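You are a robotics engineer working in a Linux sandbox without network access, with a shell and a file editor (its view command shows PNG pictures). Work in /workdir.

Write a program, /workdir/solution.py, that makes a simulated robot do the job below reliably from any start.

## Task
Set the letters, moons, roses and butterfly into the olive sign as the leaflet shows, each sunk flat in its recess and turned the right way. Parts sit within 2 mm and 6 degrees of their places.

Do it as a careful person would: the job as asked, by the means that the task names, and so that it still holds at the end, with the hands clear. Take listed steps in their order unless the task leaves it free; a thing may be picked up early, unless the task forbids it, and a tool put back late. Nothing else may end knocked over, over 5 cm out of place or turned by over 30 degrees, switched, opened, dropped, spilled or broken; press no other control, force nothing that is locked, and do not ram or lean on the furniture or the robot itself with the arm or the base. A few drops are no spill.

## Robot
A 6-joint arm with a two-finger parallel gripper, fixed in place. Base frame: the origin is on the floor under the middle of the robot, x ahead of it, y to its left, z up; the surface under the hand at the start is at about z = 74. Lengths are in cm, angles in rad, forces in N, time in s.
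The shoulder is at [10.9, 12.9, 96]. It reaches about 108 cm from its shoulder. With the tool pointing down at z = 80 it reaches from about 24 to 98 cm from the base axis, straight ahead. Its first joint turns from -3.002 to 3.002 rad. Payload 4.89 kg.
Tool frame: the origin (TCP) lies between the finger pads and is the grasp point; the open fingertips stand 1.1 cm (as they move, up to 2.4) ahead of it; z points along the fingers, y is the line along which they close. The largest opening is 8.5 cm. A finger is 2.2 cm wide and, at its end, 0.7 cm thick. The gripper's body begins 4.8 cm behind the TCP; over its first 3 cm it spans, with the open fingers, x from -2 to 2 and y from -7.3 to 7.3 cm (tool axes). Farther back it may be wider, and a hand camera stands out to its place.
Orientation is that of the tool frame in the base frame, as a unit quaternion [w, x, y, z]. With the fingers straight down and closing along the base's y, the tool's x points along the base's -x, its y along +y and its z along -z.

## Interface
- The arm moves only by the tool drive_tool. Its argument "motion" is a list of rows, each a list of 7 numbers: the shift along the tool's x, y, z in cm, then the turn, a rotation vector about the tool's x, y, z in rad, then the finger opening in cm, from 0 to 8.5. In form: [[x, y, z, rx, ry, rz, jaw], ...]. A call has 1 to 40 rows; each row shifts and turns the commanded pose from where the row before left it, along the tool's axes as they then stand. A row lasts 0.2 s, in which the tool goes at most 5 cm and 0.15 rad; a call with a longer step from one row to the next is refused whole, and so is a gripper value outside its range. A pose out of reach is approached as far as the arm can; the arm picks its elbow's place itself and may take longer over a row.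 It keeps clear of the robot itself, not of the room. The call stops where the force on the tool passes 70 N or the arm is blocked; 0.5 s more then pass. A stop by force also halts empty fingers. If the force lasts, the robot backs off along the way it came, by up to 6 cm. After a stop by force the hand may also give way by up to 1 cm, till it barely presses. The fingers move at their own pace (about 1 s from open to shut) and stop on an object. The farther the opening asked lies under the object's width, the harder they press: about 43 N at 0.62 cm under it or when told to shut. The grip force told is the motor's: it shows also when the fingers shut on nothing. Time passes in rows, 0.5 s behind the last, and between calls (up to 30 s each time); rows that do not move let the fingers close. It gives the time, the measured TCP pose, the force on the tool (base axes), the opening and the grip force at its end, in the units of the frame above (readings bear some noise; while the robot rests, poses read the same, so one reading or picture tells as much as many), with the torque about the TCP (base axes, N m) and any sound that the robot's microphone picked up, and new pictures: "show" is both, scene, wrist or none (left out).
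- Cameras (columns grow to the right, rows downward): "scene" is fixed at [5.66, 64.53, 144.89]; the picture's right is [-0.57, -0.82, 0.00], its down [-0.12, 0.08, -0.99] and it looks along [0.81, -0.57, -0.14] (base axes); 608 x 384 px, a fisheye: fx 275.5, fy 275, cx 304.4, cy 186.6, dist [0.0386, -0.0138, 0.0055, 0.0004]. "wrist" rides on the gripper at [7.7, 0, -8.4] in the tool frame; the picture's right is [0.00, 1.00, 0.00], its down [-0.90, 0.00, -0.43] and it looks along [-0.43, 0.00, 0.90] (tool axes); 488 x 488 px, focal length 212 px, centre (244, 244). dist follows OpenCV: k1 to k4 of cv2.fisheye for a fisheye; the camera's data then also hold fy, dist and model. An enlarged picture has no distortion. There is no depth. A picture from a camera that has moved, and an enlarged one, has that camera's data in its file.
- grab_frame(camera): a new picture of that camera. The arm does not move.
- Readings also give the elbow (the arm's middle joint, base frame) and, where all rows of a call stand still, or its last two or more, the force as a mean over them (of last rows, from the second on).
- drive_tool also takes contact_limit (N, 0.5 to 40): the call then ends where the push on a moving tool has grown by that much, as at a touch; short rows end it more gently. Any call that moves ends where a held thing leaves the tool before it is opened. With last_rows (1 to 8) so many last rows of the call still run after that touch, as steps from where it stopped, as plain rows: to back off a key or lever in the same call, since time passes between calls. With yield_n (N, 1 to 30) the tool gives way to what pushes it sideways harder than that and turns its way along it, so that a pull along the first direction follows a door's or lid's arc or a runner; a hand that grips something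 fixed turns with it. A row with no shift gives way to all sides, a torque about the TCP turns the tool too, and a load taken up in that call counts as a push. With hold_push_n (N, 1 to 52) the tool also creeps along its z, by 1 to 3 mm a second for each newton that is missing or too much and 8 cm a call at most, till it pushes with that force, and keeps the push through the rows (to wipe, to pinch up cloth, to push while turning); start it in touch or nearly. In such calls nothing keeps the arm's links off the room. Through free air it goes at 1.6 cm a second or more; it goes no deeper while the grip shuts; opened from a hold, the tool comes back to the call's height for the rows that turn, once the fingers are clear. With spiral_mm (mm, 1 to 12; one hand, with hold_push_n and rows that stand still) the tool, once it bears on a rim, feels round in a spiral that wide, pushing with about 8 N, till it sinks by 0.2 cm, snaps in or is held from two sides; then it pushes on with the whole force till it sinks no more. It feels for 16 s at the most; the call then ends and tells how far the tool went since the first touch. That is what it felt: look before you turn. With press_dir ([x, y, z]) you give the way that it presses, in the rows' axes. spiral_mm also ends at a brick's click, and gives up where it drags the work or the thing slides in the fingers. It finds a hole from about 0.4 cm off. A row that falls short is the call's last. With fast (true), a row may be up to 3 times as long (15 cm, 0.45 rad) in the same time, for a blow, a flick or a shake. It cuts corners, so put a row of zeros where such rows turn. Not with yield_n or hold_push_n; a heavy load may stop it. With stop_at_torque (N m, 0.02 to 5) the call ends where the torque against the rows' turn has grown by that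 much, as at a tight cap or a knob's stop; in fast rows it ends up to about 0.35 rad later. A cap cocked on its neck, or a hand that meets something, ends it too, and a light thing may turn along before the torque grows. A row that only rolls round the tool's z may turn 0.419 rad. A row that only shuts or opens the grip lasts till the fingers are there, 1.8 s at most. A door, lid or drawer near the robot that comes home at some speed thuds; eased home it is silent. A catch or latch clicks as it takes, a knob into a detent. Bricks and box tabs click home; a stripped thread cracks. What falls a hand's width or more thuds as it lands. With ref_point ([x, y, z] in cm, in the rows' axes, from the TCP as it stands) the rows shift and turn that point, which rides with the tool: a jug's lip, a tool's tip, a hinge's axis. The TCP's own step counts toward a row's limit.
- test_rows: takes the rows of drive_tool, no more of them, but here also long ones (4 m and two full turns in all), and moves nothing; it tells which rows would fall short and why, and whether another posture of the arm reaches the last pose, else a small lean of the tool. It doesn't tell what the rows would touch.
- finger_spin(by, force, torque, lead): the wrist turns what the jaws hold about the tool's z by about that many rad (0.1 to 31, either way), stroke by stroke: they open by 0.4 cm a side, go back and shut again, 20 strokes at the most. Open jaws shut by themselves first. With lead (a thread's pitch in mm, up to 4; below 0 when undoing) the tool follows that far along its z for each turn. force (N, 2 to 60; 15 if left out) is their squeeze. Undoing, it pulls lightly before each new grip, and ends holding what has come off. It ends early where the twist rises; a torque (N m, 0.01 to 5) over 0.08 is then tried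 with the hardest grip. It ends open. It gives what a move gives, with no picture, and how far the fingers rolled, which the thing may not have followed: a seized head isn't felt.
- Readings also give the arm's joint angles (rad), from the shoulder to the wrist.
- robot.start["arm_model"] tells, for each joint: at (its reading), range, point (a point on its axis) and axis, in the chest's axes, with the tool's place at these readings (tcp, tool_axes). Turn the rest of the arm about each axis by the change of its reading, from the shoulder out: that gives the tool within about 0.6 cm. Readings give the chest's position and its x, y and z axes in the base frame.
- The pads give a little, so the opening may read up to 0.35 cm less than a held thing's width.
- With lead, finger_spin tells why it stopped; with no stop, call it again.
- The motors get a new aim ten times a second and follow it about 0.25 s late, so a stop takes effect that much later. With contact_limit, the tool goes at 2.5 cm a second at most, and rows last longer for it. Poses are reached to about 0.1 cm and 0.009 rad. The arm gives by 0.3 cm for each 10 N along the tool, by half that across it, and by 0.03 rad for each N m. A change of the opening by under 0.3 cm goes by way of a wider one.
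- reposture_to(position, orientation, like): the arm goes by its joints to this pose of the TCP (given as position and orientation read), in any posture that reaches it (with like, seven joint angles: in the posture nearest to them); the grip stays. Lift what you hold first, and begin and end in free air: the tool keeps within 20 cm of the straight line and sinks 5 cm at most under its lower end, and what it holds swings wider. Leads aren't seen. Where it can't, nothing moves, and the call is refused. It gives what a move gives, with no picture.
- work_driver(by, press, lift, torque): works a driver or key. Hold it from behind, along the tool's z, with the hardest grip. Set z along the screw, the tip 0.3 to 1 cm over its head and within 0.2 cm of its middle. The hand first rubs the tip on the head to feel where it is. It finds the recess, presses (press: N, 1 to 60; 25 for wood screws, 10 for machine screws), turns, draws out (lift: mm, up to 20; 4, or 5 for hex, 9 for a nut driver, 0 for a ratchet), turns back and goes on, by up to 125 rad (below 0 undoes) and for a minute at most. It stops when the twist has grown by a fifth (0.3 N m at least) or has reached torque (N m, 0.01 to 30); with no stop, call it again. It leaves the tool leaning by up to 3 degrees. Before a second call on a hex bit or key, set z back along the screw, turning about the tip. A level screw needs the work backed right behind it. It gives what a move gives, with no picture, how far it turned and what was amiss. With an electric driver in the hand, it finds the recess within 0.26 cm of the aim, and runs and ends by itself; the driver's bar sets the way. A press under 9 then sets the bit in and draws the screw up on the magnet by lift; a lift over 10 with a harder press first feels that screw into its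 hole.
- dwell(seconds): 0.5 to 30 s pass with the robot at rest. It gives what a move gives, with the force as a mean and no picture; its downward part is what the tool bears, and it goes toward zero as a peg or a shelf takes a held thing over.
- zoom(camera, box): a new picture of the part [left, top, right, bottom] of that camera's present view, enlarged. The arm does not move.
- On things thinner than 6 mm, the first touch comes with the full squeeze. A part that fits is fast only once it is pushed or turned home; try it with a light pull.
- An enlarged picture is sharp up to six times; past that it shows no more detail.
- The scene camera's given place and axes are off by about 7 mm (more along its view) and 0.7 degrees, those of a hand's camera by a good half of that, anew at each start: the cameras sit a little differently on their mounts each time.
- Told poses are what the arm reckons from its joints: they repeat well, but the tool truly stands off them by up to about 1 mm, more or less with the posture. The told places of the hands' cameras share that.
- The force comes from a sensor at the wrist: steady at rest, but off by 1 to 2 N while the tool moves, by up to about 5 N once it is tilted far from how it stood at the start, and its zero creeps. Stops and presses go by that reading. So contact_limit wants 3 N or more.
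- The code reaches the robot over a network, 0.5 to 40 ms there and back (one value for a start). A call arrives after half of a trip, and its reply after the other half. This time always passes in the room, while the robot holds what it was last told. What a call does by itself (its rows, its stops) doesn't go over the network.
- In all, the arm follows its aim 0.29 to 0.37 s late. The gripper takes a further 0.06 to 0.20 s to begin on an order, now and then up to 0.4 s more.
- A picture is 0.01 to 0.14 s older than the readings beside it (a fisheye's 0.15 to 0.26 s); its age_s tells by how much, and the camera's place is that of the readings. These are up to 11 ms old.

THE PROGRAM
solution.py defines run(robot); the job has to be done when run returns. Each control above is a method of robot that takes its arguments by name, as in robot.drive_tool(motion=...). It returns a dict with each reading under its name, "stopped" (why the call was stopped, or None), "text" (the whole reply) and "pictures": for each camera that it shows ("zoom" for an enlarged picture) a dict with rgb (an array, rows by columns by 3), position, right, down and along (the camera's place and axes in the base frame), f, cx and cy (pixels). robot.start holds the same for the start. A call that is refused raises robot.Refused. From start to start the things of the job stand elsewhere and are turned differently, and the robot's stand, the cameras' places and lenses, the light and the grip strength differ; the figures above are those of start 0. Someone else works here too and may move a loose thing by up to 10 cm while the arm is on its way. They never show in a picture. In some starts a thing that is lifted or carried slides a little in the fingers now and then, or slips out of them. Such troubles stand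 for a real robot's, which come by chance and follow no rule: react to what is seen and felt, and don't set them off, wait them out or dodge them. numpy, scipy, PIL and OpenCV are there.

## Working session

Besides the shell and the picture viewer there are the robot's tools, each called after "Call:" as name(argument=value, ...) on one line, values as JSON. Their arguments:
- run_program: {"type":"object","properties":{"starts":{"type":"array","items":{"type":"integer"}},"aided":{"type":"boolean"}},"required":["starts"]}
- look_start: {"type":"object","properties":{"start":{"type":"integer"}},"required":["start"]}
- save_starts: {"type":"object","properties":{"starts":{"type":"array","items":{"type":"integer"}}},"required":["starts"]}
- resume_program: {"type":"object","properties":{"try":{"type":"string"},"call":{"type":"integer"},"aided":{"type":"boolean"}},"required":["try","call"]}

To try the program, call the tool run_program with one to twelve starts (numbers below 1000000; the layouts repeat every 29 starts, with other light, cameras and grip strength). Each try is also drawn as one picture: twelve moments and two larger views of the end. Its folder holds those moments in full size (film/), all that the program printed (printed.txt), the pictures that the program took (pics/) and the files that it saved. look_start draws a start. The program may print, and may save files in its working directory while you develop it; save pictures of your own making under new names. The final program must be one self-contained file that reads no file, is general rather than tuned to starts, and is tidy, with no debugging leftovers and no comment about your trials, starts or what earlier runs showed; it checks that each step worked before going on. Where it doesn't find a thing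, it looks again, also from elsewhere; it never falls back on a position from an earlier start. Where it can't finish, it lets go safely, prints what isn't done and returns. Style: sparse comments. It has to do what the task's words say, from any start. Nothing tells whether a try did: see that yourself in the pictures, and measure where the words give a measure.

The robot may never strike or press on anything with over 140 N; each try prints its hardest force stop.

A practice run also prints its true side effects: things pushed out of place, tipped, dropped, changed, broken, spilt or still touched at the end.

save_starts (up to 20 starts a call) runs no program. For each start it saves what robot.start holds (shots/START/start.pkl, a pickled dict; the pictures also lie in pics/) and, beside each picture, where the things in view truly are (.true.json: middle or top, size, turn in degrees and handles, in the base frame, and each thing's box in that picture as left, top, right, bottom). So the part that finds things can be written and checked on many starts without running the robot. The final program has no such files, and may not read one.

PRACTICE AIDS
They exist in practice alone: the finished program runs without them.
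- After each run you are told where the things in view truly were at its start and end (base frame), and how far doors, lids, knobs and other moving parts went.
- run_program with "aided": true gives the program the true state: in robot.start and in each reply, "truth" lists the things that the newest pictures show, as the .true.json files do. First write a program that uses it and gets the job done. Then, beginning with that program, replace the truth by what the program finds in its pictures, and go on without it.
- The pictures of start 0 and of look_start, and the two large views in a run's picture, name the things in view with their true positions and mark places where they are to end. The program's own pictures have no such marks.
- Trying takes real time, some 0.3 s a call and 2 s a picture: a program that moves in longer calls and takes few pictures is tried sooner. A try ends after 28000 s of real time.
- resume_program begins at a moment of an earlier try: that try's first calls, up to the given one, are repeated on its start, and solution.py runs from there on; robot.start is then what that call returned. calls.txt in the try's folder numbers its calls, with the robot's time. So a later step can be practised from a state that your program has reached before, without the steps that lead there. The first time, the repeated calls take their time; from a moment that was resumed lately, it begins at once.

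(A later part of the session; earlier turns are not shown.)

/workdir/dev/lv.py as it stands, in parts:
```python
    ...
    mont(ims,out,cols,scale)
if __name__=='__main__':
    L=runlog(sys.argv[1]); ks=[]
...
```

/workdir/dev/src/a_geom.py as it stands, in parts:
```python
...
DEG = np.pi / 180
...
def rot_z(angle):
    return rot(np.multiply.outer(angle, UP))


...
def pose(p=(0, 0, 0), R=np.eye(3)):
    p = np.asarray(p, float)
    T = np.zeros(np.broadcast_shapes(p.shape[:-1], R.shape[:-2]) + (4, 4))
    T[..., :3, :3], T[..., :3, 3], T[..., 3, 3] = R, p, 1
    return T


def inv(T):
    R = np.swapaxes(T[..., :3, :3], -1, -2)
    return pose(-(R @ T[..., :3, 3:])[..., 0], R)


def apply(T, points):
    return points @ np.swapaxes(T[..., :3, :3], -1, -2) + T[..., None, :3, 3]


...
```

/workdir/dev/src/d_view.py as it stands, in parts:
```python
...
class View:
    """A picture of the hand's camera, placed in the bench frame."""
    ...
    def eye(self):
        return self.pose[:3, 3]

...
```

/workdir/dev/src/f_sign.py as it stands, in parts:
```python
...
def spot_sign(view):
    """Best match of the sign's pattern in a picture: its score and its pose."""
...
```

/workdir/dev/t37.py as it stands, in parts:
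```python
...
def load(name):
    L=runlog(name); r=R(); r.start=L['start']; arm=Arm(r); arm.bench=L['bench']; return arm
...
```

View /workdir/dev/m1.png

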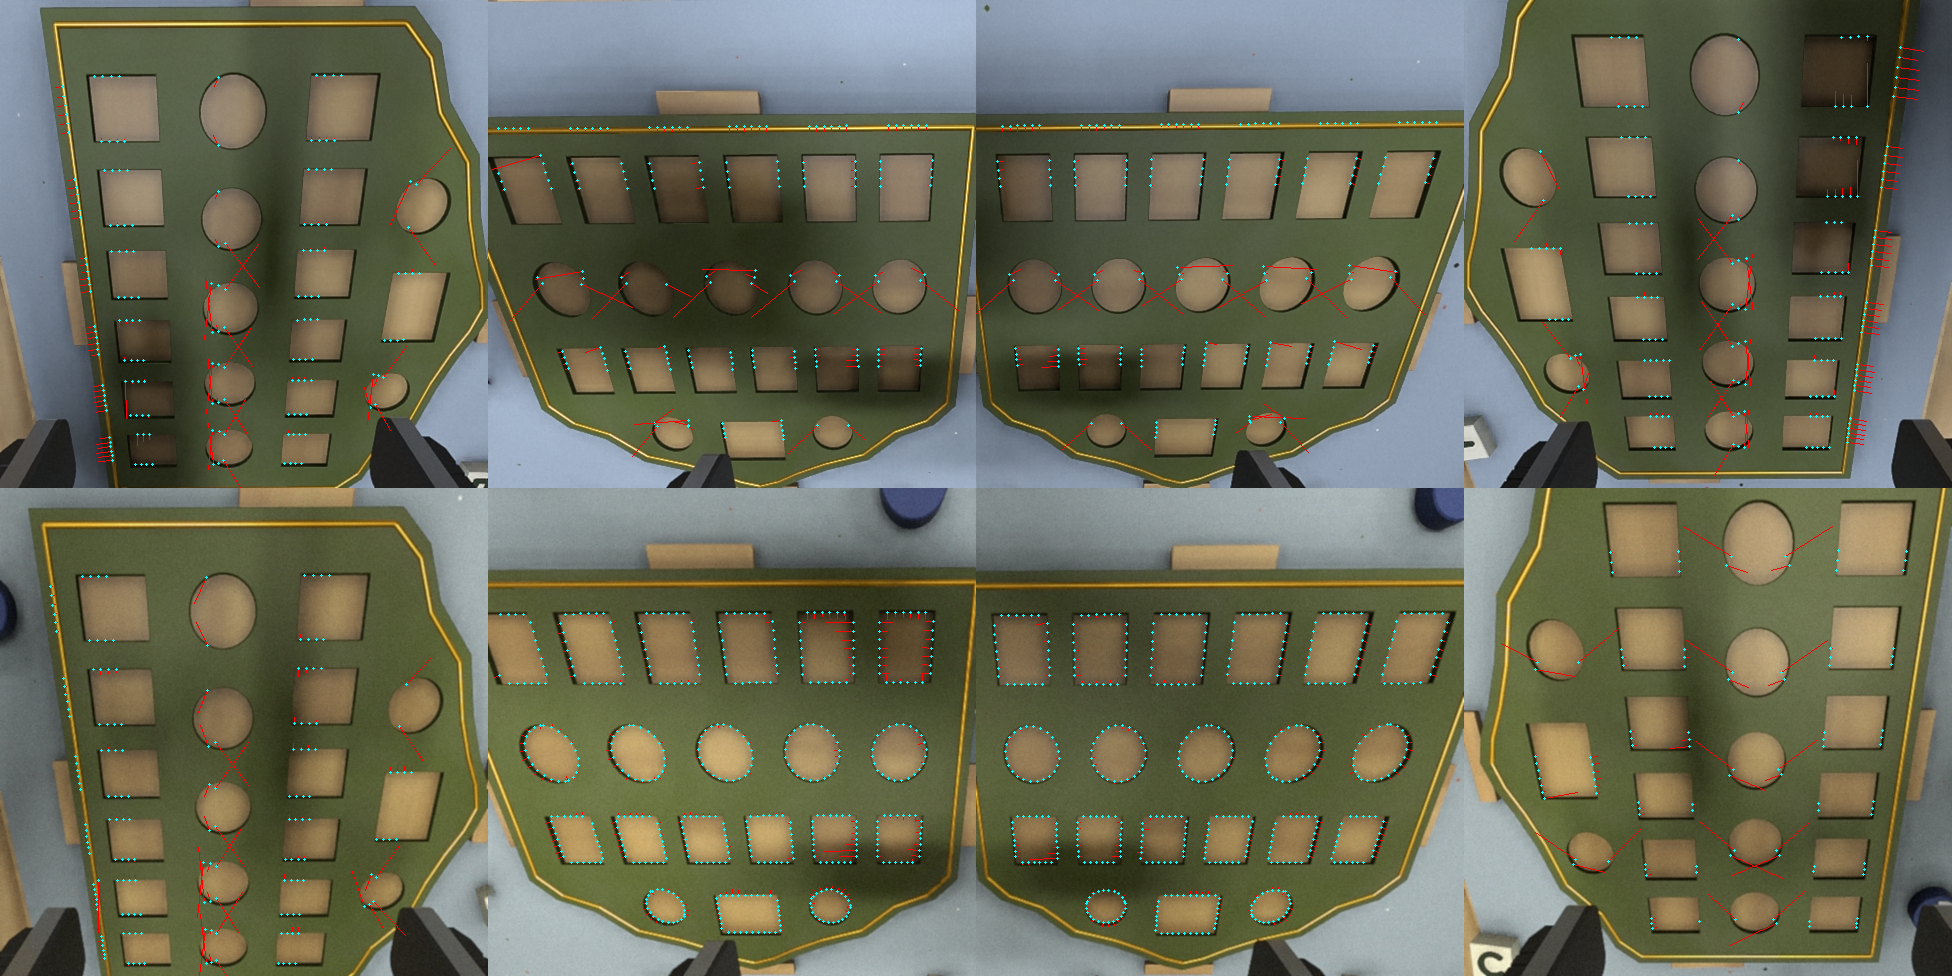

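```bash
cd /workdir/dev; cat > t48.py <<'E'
from lv import *
import json
def picture(f):
    d=json.load(open(f.replace('.png','.json'))); d['rgb']=cv2.imread(f)[...,::-1].copy(); return d
if __name__=='__main__':
    fs=sorted(glob.glob('/workdir/runs/018_start136/pics/*wrist.png'))[:9]; ims=[]
    for f in fs:
        v=View(picture(f),pose((0,0,76.5)),np.eye(4)); s,T=spot_sign(v); print(f[-14:],round(s,2),T[:2,3].round(1))
        green, yellow = v.log[..., 1] - v.log[..., 0], v.log[..., 1] - v.log[..., 2]; light = v.log.max(2)
        warm = (light > np.median(light)) & (yellow - green > np.percentile(yellow - green, 60))
        print('   warm',np.median(green[warm]).round(2),np.median(yellow[warm]).round(2))
        ims.append(v.rgb[...,::-1])
    cv2.imwrite('m1.png',np.vstack([np.hstack(ims[i:i+4]) for i in (0,4)]))
E
python t48.py
```

```text
/000_wrist.png 0.13 [ 89.3 -13.7]
   warm -0.14 0.28
/002_wrist.png 0.09 [25.1 -5.6]
   warm -0.15 0.28
/005_wrist.png 0.2 [ 73.1 -24.6]
   warm -0.14 0.29
/008_wrist.png 0.09 [83.7 53.1]
   warm -0.16 0.28
/011_wrist.png 0.13 [18.7 18.2]
   warm -0.15 0.29
/014_wrist.png 0.13 [ 66.9 -18.3]
   warm -0.15 0.29
/016_wrist.png 0.1 [ 73.6 -11.3]
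   warm -0.13 0.26
/019_wrist.png 0.1 [23.1 21. ]
   warm -0.14 0.28
/021_wrist.png 0.16 [ 68.3 -27.6]
   warm -0.14 0.28
```

View /workdir/dev/m1.png

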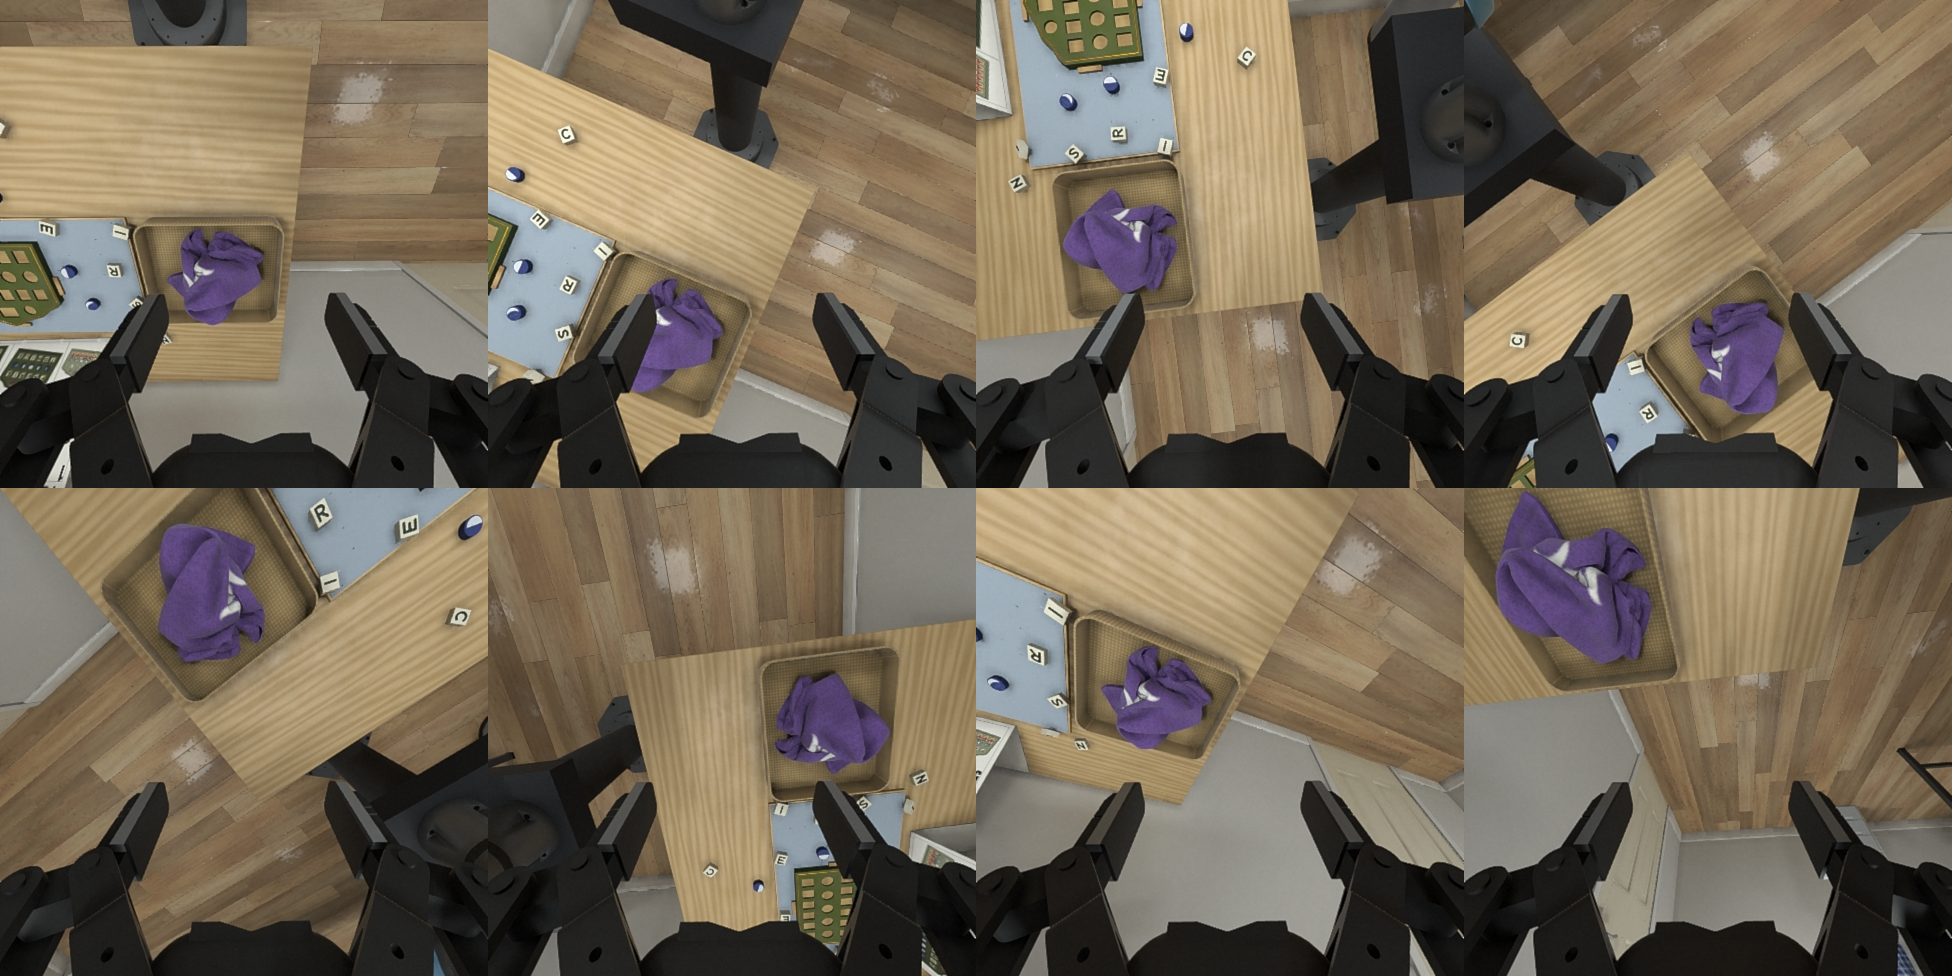

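```bash
cd /workdir/dev; cat > t49.py <<'E'
from lv import *
signs=pickle.load(open('signs.pkl','rb')); print(type(signs), str(signs)[:200])
for s in range(29):
    st=pickle.load(open(f'/workdir/shots/{s}/start.pkl','rb')); e=signs[s]
    e=np.array(e,float).ravel(); p=np.array(st['position']); b=np.array([6,0.])
    T=pose((e[0],e[1],76.5),rot_z((e[2] if abs(e[2])>7 or e[2]==0 else e[2]/DEG)*DEG)); bb=apply(inv(T),np.array([[6,0,96.]]))[0]; hb=apply(inv(T),p[None])[0]
    az=lambda q:np.arctan2(q[1]-b[1],q[0]-b[0])/DEG
    sc,S=spot_sign(View(st['pictures']['wrist'],pose((0,0,76.5)),np.eye(4)))
    print(s,'hand r %.0f z %.0f az %.0f | sign r %.0f az %.0f daz %.0f'%(np.hypot(*(p[:2]-b)),p[2],az(p),np.hypot(*(e[:2]-b)),az(e),az(e)-az(p)),'base',bb[:2].round(),'hand',hb[:2].round(),'score %.2f err %.1f'%(sc,np.hypot(*(S[:2,3]-e[:2]))))
E
python t49.py
```

```text
<class 'dict'> {0: (np.float32(0.5944587), np.float64(67.43530280199653), np.float64(13.203390712791517), 270), 1: (np.float32(0.18522456), np.float64(79.14284825123327), np.float64(3.855993235226922), 324), 2: (np.
0 hand r 50 z 109 az -5 | sign r 68 az 95 daz 100 base [-10. -67.] hand [ 37. -83.] score 0.65 err 86.1
1 hand r 56 z 109 az 41 | sign r 79 az 94 daz 53 base [47. 64.] hand [-9. 63.] score 0.70 err 42.6
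2 hand r 50 z 106 az 94 | sign r 45 az 97 daz 3 base [-38. -25.] hand [6. 1.] score 0.33 err 48.4
3 hand r 40 z 103 az -41 | sign r 74 az 94 daz 136 base [ 27. -69.] hand [ 63. -85.] score 0.58 err 116.4
4 hand r 49 z 106 az 55 | sign r 46 az 97 daz 41 base [-31. -33.] hand [ 18. -29.] score 0.62 err 44.9
5 hand r 63 z 107 az 75 | sign r 49 az 97 daz 22 base [-16. -46.] hand [25.  1.] score 0.63 err 41.6
6 hand r 48 z 102 az 12 | sign r 67 az 95 daz 83 base [-16. -65.] hand [ 32. -71.] score 0.58 err 82.5
7 hand r 55 z 109 az 106 | sign r 32 az 100 daz -6 base [-21. -24.] hand [10. 21.] score 0.30 err 36.5
8 hand r 46 z 102 az -47 | sign r 40 az 98 daz 145 base [ 38. -13.] hand [82. -1.] score 0.55 err 108.8
9 hand r 40 z 107 az -28 | sign r 78 az 94 daz 122 base [ 58. -52.] hand [ 97. -40.] score 0.35 err 103.9
10 hand r 56 z 103 az 40 | sign r 43 az 97 daz 57 base [-28. -33.] hand [ 28. -40.] score 0.67 err 41.9
11 hand r 38 z 100 az 30 | sign r 42 az 98 daz 68 base [-31. -29.] hand [  4. -45.] score 0.38 err 43.4
12 hand r 48 z 102 az 35 | sign r 68 az 95 daz 59 base [-22. -64.] hand [ 25. -54.] score 0.70 err 80.4
13 hand r 59 z 106 az 84 | sign r 42 az 97 daz 13 base [-31. -29.] hand [20.  1.] score 0.65 err 43.0
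14 hand r 44 z 104 az 37 | sign r 39 az 98 daz 61 base [-29. -25.] hand [ 11. -41.] score 0.51 err 42.5
15 hand r 43 z 103 az 67 | sign r 36 az 99 daz 31 base [-28. -22.] hand [ 14. -17.] score 0.49 err 43.2
16 hand r 50 z 104 az 19 | sign r 42 az 98 daz 79 base [-30. -30.] hand [ 11. -58.] score 0.26 err 43.2
17 hand r 55 z 109 az 76 | sign r 45 az 97 daz 21 base [-32. -32.] hand [ 18. -10.] score 0.64 err 44.7
18 hand r 46 z 110 az 108 | sign r 36 az 99 daz -9 base [-29. -22.] hand [ 3. 12.] score 0.43 err 44.1
19 hand r 50 z 101 az 19 | sign r 56 az 96 daz 77 base [-41. -38.] hand [  1. -66.] score 0.18 err 55.6
20 hand r 45 z 102 az -1 | sign r 73 az 94 daz 95 base [ 48. -55.] hand [ 84. -29.] score 0.57 err 130.7
21 hand r 53 z 106 az 8 | sign r 68 az 95 daz 87 base [ 28. -62.] hand [ 75. -37.] score 0.57 err 110.4
22 hand r 49 z 106 az 105 | sign r 37 az 99 daz -6 base [-26. -27.] hand [ 4. 12.] score 0.24 err 39.9
23 hand r 46 z 102 az -51 | sign r 72 az 95 daz 146 base [ 39. -61.] hand [ 81. -79.] score 0.22 err 106.1
24 hand r 54 z 104 az 42 | sign r 39 az 98 daz 56 base [-30. -25.] hand [ 22. -40.] score 0.66 err 42.4
25 hand r 49 z 107 az 7 | sign r 63 az 95 daz 88 base [ 41. -48.] hand [ 77. -14.] score 0.51 err 116.3
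26 hand r 45 z 108 az 89 | sign r 31 az 101 daz 11 base [-22. -21.] hand [16.  3.] score 0.46 err 40.4
27 hand r 49 z 107 az 17 | sign r 63 az 95 daz 78 base [-30. -55.] hand [ 18. -69.] score 0.63 err 68.7
28 hand r 59 z 109 az 80 | sign r 46 az 97 daz 17 base [-32. -33.] hand [20. -4.] score 0.65 err 45.2
```

```bash
cd /workdir; ls; ls dev; wc -l dev/src/*.py; cat dev/build.sh; cat dev/dbg.py
```

```text
dev
pics
runs
shots
solution.py
start0
Smean.npy
allp.npy
base.py
build.sh
cal0.npy
collect.py
dbg.py
ds.py
e1.py
e2.py
e3.py
e4.py
e5.py
e6.py
e7.py
findsign.py
furn.py
h_grasp_corners.bak
lm.py
lv.py
m1.png
m2.png
mont.py
signfit.py
signs.pkl
src
src_v1
sub.py
t1.py
t10.py
t11.py
t12.py
t13.py
t14.py
t2.py
t20.py
t21.py
t22.py
t23.py
t24.py
t25.py
t26.py
t3.py
t30.py
t31.py
t32.py
t33.py
t34.py
t35.py
t36.py
t37.py
t38.py
t4.py
t40.py
t41.py
t42.py
t43.py
t44.py
t45.py
t46.py
t47.py
t48.py
t49.py
t5.py
t6.py
t7.py
t8.py
t9.py
truth.py
vt.py
  138 dev/src/a_geom.py
   43 dev/src/b_bench.py
  167 dev/src/c_arm.py
   91 dev/src/d_view.py
  107 dev/src/e_shapes.py
  118 dev/src/f_sign.py
  334 dev/src/g_find.py
  193 dev/src/h_grasp.py
  104 dev/src/k_eye.py
  443 dev/src/m_job.py
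 1738 total
#!/bin/bash
cd /workdir; cat dev/src/[a-z]_*.py "$@" > solution.py


import pickle, time, traceback
_LOG = dict(views=[], notes=[]); _T0 = time.time()
def note(text):
    _LOG['notes'].append(f"[{_JOB.arm.reading['t']:.0f}s v{len(_LOG['views'])}] {text}")
    if 'TROUBLE' in text: print(_LOG['notes'][-1][:170])
def log(text, view, *parts):
    note(text)
    if view is not None and hasattr(view, 'k'): _LOG['views'][view.k]['parts'] += [(p.kind, p.pose, p.fit) for p in parts]; _LOG['views'][view.k]['tag'] += ' ' + text
_zoom = Eye.zoom
def _z(self, target, radius):
    import inspect
    v = _zoom(self, target, radius); v.k = len(_LOG['views'])
    who = [f.function for f in inspect.stack(0)[1:4] if f.function != 'look'][0]
    _LOG['views'].append(dict(pose=v.pose, told=v.told, f=v.f, centre=v.centre, png=cv2.imencode('.png', v.rgb)[1], tool=v.tool, white=v.white, clear=np.packbits(v.clear > 0), target=target, tag=who, parts=[], gap=self.arm.reading['finger_gap'], placed=dict(_JOB.stock.placed), sign=_JOB.stock.sign))
    return v
Eye.zoom = _z
_examine = examine
def examine(views, *a, **k):
    p = _examine(views, *a, **k)
    if p:
        for v in views: _LOG['views'][v.k]['parts'].append((p.kind, p.pose, p.fit))
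    return p
def run(robot):
    global _JOB
    _JOB = Job(robot)
    try:
        _JOB.run()
        log('end', _JOB.eye.look(MIDDLE, UP, 30, 14, _JOB.stock.obstacles()))
        print('left', dict(_JOB.stock.wanted()))
    except Exception:
        print(traceback.format_exc()[-900:])
    _LOG.update(bench=_JOB.arm.bench, corr=_JOB.eye.correction, start={k: v for k, v in robot.start.items() if k != 'pictures'})
    pickle.dump(_LOG, open('log.pkl', 'wb')); open('notes.txt', 'w').write('\n'.join(_LOG['notes']) + '\n')
    print(f"sim {_JOB.arm.reading['t']:.0f}s real {time.time() - _T0:.0f}s cpu {time.process_time():.0f}s views {len(_LOG['views'])}")
```

```bash
cd /workdir; cat dev/src/a_geom.py dev/src/b_bench.py dev/src/c_arm.py
```

```text
"""Sets the butterfly, roses, letters and moons into the olive sign, in the leaflet's order.

Lengths are in cm. Poses are 4 x 4 matrices in the bench frame: its origin lies on the sign's face
at the middle moon, x runs the way the text reads, y toward the leaflet and z up.
"""
import contextlib
import copy
from collections import Counter, namedtuple

import cv2
import numpy as np
from scipy.spatial.transform import Rotation

TABLE, MAT, FLOOR = -2.5, -1.4, -0.4
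SIGN_HEIGHT = 76.5
UP = np.array([0.0, 0.0, 1.0])
DOWN = np.diag([-1.0, 1.0, -1.0])
DEG = np.pi / 180


def unit(v):
    return v / (np.linalg.norm(v, axis=-1, keepdims=True) + 1e-12)


def rot(vector):
    vector = np.asarray(vector, float)
    return Rotation.from_rotvec(vector.reshape(-1, 3)).as_matrix().reshape(vector.shape + (3,))


def rot_z(angle):
    return rot(np.multiply.outer(angle, UP))


def rotvec(R):
    return Rotation.from_matrix(R).as_rotvec()


def pose(p=(0, 0, 0), R=np.eye(3)):
    p = np.asarray(p, float)
    T = np.zeros(np.broadcast_shapes(p.shape[:-1], R.shape[:-2]) + (4, 4))
    T[..., :3, :3], T[..., :3, 3], T[..., 3, 3] = R, p, 1
    return T


def inv(T):
    R = np.swapaxes(T[..., :3, :3], -1, -2)
    return pose(-(R @ T[..., :3, 3:])[..., 0], R)


def apply(T, points):
    return points @ np.swapaxes(T[..., :3, :3], -1, -2) + T[..., None, :3, 3]


def shifted(T, by):
    return pose(T[..., :3, 3] + by, T[..., :3, :3])


def backed(T, by):
    return shifted(T, -by * T[..., :3, 2])


def nudged(T, step):
    """T moved by step[:3] and turned about its own origin by step[3:]."""
    return pose(T[:3, 3] + step[..., :3], rot(step[..., 3:]) @ T[:3, :3])


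def wrap(angle, period=2 * np.pi):
    return (angle + period / 2) % period - period / 2


def tilt(T):
    return np.arccos(np.clip(T[..., 2, 2], -1, 1))


def turn_onto(a, b):
    """Rotation vector of the least turn that takes direction a to direction b."""
    axis = np.cross(a, b)
    return unit(axis) * np.arctan2(np.linalg.norm(axis, axis=-1), np.sum(a * b, -1))[..., None]


def grid(*axes):
    return np.stack(np.meshgrid(*axes, indexing="ij"), -1).reshape(-1, len(axes)).astype(float)


def circle(radius, n, start=0.0):
    a = start + np.arange(n) * 2 * np.pi / n
    return radius * np.c_[np.cos(a), np.sin(a)]


def rectangle(x0, x1, y0, y1):
    return np.array([(x0, y0), (x1, y0), (x1, y1), (x0, y1)], float)


def at_height(xy, z):
    xy = np.asarray(xy, float)
    return np.concatenate([xy, np.full(xy.shape[:-1] + (1,), z)], -1)


def along_outline(corners, spacing, inset=0.0):
    """Points on a closed counter-clockwise outline, with their outward normals."""
    points, normals = [], []
    for a, b in zip(corners, np.roll(corners, -1, 0)):
        length, d = np.linalg.norm(b - a), unit(b - a)
        n = max(1, int(round(length / spacing)))
        for s in inset + (np.arange(n) + 0.5) / n * (length - 2 * inset):
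            points.append(a + s * d)
            normals.append((d[1], -d[0]))
    return np.array(points), np.array(normals)


def prism(corners, low, high):
    """A convex solid as rows [normal, offset]: normal . p + offset is negative inside."""
    points, normals = along_outline(corners, np.inf)
    sides = np.c_[at_height(normals, 0), -np.sum(points * normals, 1)]
    return np.vstack([sides, [0, 0, 1, -high], [0, 0, -1, low]])


def distance(solid, points):
    flat = points.reshape(-1, 3)
    return (solid[:, :3] @ flat.T + solid[:, 3:]).max(0).reshape(points.shape[:-1])


def least_squares(misfit, spread, scale, centre=0.0, rounds=4):
    """Robust Gauss-Newton fit; misfit maps rows of parameters to rows of residuals.

    The parameters are held near centre by a prior with the standard deviations in spread.
    """
    spread = np.asarray(spread, float)
    x = np.zeros(len(spread))
    for _ in range(rounds):
        r = misfit(x + np.vstack([0 * x, 1e-4 * np.eye(len(x))]))
        J = (r[1:] - r[0]) / 1e-4
        w = 1 / (scale ** 2 + r[0] ** 2)
        x = x - np.linalg.solve((J * w) @ J.T + np.diag(spread ** -2),
                                (J * w) @ r[0] + (x - centre) / spread ** 2)
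    return x


# ---------------------------------------------------------------- the bench

HALF_SIGN = np.array([(13.6, -8.0), (13.6, 7.6), (11.8, 9.6), (7.4, 12.1), (0.0, 14.9)])
SIGN = np.vstack([HALF_SIGN, HALF_SIGN[-2::-1] * (-1, 1)])
BASKET = np.array([(36.2, -11.5), (38.2, -13.5), (65, -13.5), (65, 10.6), (38.2, 10.6), (36.2, 8.6)])
CLOTH = rectangle(40, 62, -11, 9)
SHIRT = rectangle(36.8, 57, 14, 36)
LEAFLET = rectangle(-21.2, 21.2, 21, 41)
WORKTOP = prism(rectangle(-65, 65, -41, 40), -9, 9)
MAT_OUTLINE = rectangle(-33.05, 33.05, -13.3, 18.85)


def mirrored(corners):
    return corners[::-1] * (-1, 1)


GROUND = [np.array([[0, 0, 1, -TABLE]]), prism(MAT_OUTLINE, -9, MAT), prism(SIGN, -9, 0),
          prism(rectangle(-14.9, 14.9, 0.5, 6.3), -9, -0.4), prism(rectangle(-2.7, 2.7, -9.3, 16.1), -9, -0.4)]
FURNITURE = [prism(BASKET, -9, 3.6), prism(mirrored(BASKET), -9, 3.6), prism(SHIRT, -9, 1),
             prism(CLOTH, -9, 6), prism(mirrored(CLOTH), -9, 6),
             prism(LEAFLET, -9, TABLE + 0.5),
             np.vstack([prism(LEAFLET, -9, 24.5), [0, -0.857, 0.515, 19.1], [0, 0.857, -0.515, -20.5]]),
             prism(rectangle(-200, 200, 41, 99), -99, 200), prism(rectangle(67, 99, -200, 200), -99, 200),
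             prism(rectangle(-200, 200, 17, 99), 52, 200)]
SCREENS = [*FURNITURE[:2], prism(SIGN, -9, -0.3)]


def nearest(solids, points):
    return np.min([distance(s, points) for s in solids], 0) if solids else np.full(points.shape[:-1], 99.0)


def onto_ground(point, eye, height, margin=0.3):
    """Slides a point along the line of sight till it is that high over the sign, the mat or the table."""
    for level, outline in ((0, GROUND[2][:-2]), (MAT, GROUND[1][:-2]), (TABLE, None)):
        slid = eye + (point - eye) * (level + height - eye[2]) / (point[2] - eye[2])
        if outline is None or distance(outline, slid) < margin:
            return slid


def ground_level(point, margin=0.3):
    return onto_ground(point, point + 99 * UP, 0, margin)[2]


# ---------------------------------------------------------------- the arm

def fingertip(gap):
    """How far the fingertips stand ahead of the TCP."""
    return np.interp(gap, [0, 1.3, 2.6, 3.6, 4.5, 6, 8.5], [2.4, 2.42, 2.38, 2.3, 2.18, 1.89, 1.09])


def finger_points(gap):
    side = grid(np.linspace(-1.1, 1.1, 7), gap / 2 + np.array([0, 0.75]),
                fingertip(gap) - np.array([0, 0.45, 0.9, 1.4, 1.9]))
    return np.vstack([side, side * (1, -1, 1)])


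def hand_balls(gap):
    """Rows [x, y, z, radius] that cover the hand behind its fingertips."""
    h, tip = gap / 2, fingertip(gap)
    swing = 0.7 - np.arcsin((h - 0.55) / 5.75)
    knee = np.array([0, 3.06 + 3.17 * np.cos(swing - 0.12), -8.37 + 3.17 * np.sin(swing - 0.12), 0.95])
    quarter = [(0.6, h + 0.7, tip - 2.5, 0.75), (0.6, h + 0.7, tip - 3.5, 0.85), (0.7, h + 0.8, tip - 4.6, 0.9),
               *np.linspace((0.6, h + 2.2, tip - 4.9, 1.0), knee + (0.3, 0, 0, 0), 4),
               *np.linspace((1.2, h + 0.8, tip - 5.3, 0.9), (1.2, 1.3, -7.6, 0.9), 3),
               (0.6, 3, -8.4, 1.5), (1.3, 1.3, -11, 2.5)]
    sides = np.vstack([np.multiply(quarter, (x, y, 1, 1)) for x, y in grid((1, -1), (1, -1))])
    return np.vstack([sides, (0, 0, -6.2, 1.9), (8.2, 0, -9.4, 2.3), (5.2, 0, -11.6, 1.6), (-4.4, 0, -9.3, 1.9),
                      (-4.4, 0, -11.3, 1.9), (0, 0, -14.5, 4.3), (0, 0, -18.3, 4.8)])


def tool_axes(yaw, lean):
    return rot(lean) @ rot_z(yaw) @ DOWN


class Arm:
    def __init__(self, robot):
        self.robot = robot
        self.bench = pose((0, 0, SIGN_HEIGHT))
        self.reading = robot.start
        self.aim = self.told()
        self.gap = min(8.5, robot.start["finger_gap"])
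        model = robot.start["arm_model"]
        at = np.array(model["point"]) + robot.start["chest position"]
        side, fifth = np.array(model["axis"])[[1, 5]]
        centre = at[5] + fifth * (fifth @ (at[6] - at[5]))
        self.shoulder = np.array([*at[0, :2], at[1, 2]])
        self.offset = side @ (centre - at[0])
        self.span = sum(np.linalg.norm(np.cross(side, b - a)) for a, b in ((at[1], at[3]), (at[3], at[4])))
        self.wrist = np.linalg.norm(centre - at[5])
        self.hand = np.linalg.norm(np.array(model["tcp"]) + robot.start["chest position"] - centre)
        self.roll_limit = model["range"][6][1]

    def told(self):
        w, x, y, z = self.reading["orientation"]
        return pose(self.reading["position"], Rotation.from_quat([x, y, z, w]).as_matrix())

    @property
    def tool(self):
        return inv(self.bench) @ self.told()

    @property
    def goal(self):
        return inv(self.bench) @ self.aim

    @property
    def base(self):
        return apply(inv(self.bench), self.shoulder[None])[0]

    def posture(self, T):
        """Spare reach (negative: out of reach), unwound yaw and link centres for tool poses T."""
        z, base = T[..., :3, 2], self.base
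        centre = T[..., :3, 3] - self.hand * z
        d = centre - base
        rho = np.maximum(np.hypot(d[..., 0], d[..., 1]), self.offset + 1e-3)
        ahead = np.arctan2(-base[1], -base[0]) if np.hypot(*base[:2]) > 20 else 0.0
        pan = ahead + wrap(np.arctan2(d[..., 1], d[..., 0]) - ahead) - np.arcsin(self.offset / rho)
        side = np.stack([-np.sin(pan), np.cos(pan), 0 * pan], -1)
        fifth = unit(np.cross(z, side))
        zero = np.cross(fifth, z)
        roll = np.arctan2(np.sum(np.cross(zero, T[..., :3, 1]) * z, -1), np.sum(zero * T[..., :3, 1], -1))
        knuckle = centre - self.wrist * fifth
        forearm = knuckle - self.offset * side
        outward = np.sum((forearm - base) * np.cross(side, UP), -1)
        spare = np.minimum(self.span - np.linalg.norm(forearm - base, axis=-1), outward - 14)
        spare = np.minimum(spare, 20 * (self.roll_limit - np.abs(roll)))
        return spare, pan - roll, np.stack([centre, knuckle, forearm], -2)

    def room(self, T, gap, others=(), held=None):
        """Least clearance of the fingers and of the rest of the arm at tool poses T."""
        balls = hand_balls(gap)
        centres = np.concatenate([apply(T, balls[:, :3]), self.posture(T)[2]], -2)
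        bulk = nearest([*GROUND, *FURNITURE, *others], centres) - np.r_[balls[:, 3], 6.2, 6.2, 6.2]
        tips = apply(T, finger_points(gap) if held is None else np.vstack([finger_points(gap), held]))
        return (nearest(GROUND, tips).min(-1), nearest([*FURNITURE, *others], tips).min(-1), bulk.min(-1))

    def line(self, a, b, step=4.6):
        """Poses from a to b that keep the last joint within its range."""
        ends = []
        for T in (a, b):
            lean = turn_onto(-UP, T[:3, 2])
            R, near = rot(-lean) @ T[:3, :3] @ DOWN, self.posture(T)[1]
            ends.append(np.r_[T[:3, 3], near + wrap(np.arctan2(R[1, 0], R[0, 0]) - near), lean])
        d = ends[1] - ends[0]
        n = int(max(np.linalg.norm(d[:3]) / step, (abs(d[3]) + np.linalg.norm(d[4:])) / 0.14)) + 1
        s = ends[0] + np.outer(np.arange(1, n + 1) / n, d)
        return pose(s[:, :3], tool_axes(s[:, 3], s[:, 4:]))

    def path(self, stops, step=4.6):
        stops = [self.goal, *stops]
        return np.concatenate([self.line(a, b, step) for a, b in zip(stops, stops[1:])])

    def follow(self, path, gap=None, rest=2, **options):
        """Drives through the poses; returns why it stopped early, or None.

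        The fingers narrow to gap before the hand moves, and widen to it afterwards.
        """
        gap = self.gap if gap is None else float(np.clip(gap, 0, 8.5))
        path = np.concatenate([*[self.goal[None]] * (gap < self.gap), path])
        gaps = np.r_[np.full(len(path), min(gap, self.gap)), np.full(rest, gap)]
        path, self.gap = self.bench @ np.concatenate([path, *[path[-1:]] * rest]), gap
        for first in range(0, len(path), 40):
            piece = path[first:first + 40]
            steps = inv(np.concatenate([self.aim[None], piece[:-1]])) @ piece
            rows = np.c_[steps[:, :3, 3], rotvec(steps[:, :3, :3]), gaps[first:first + 40]]
            self.reading = self.robot.drive_tool(motion=rows.round(6).tolist(), **options)
            before, self.aim = self.aim, piece[-1]
            error = inv(self.aim) @ self.told()
            askew = np.linalg.norm(rotvec(error[:3, :3])) > 1.2 * DEG
            if self.reading["stopped"] and "contact_limit" in options and not askew:
                way = unit(self.aim[:3, 3] - before[:3, 3])
                self.aim = shifted(self.aim, way * (way @ (self.told() - self.aim)[:3, 3]))
            elif self.reading["stopped"] or askew:
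                self.aim = self.told()
            elif rest and np.linalg.norm(error[:3, 3]) > 0.15 and np.linalg.norm(self.reading["force"]) < 2.5:
                self.aim = pose(self.reading["position"], self.aim[:3, :3])
            if self.reading["stopped"]:
                return self.reading["stopped"]
        return None

    def move(self, *stops, gap=None, step=4.6, **options):
        return self.follow(self.path(stops, step), gap, **options)

    def grip(self, gap):
        self.move(self.goal, gap=gap, rest=1)
        return self.reading["finger_gap"]

    def route(self, goal, gap, others=(), held=None):
        """Stops of a clear way to goal, or None."""
        start = self.goal

        def way_out(T, back, pull, height):
            T = backed(T, back)
            p = T[:3, 3] + pull * unit(at_height(self.base[:2] - T[:2, 3], 0))
            return [T] * bool(back) + [pose([p[0], p[1], max(p[2], height)], T[:3, :3])]

        ways = [[goal]]
        for back, pull, height in grid((0, 12), (0, 8, 16), (6, 9, 13, 20)):
            out, back_in = way_out(start, back, pull, height), way_out(goal, back, pull, height)[::-1]
            turn = [pose((0, -8, height + 3), T[:3, :3]) for T in (start, goal)]
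            ways += [out + back_in + [goal], out + turn + back_in + [goal]]
        gap = min(gap, self.reading["finger_gap"])
        need = np.minimum(np.min(self.room(np.array([start, goal]), gap, others, held), 1) - 0.1, (1.5, 1.2, 1.2))
        spare = min(0.3, self.posture(start)[0] - 0.1)
        for stops in ways:
            T = np.concatenate([self.line(a, b, 1.2) for a, b in zip([start, *stops], stops)])
            if self.posture(T)[0].min() > spare and (np.min(self.room(T, gap, others, held), 1) > need).all():
                return stops
        return None
```

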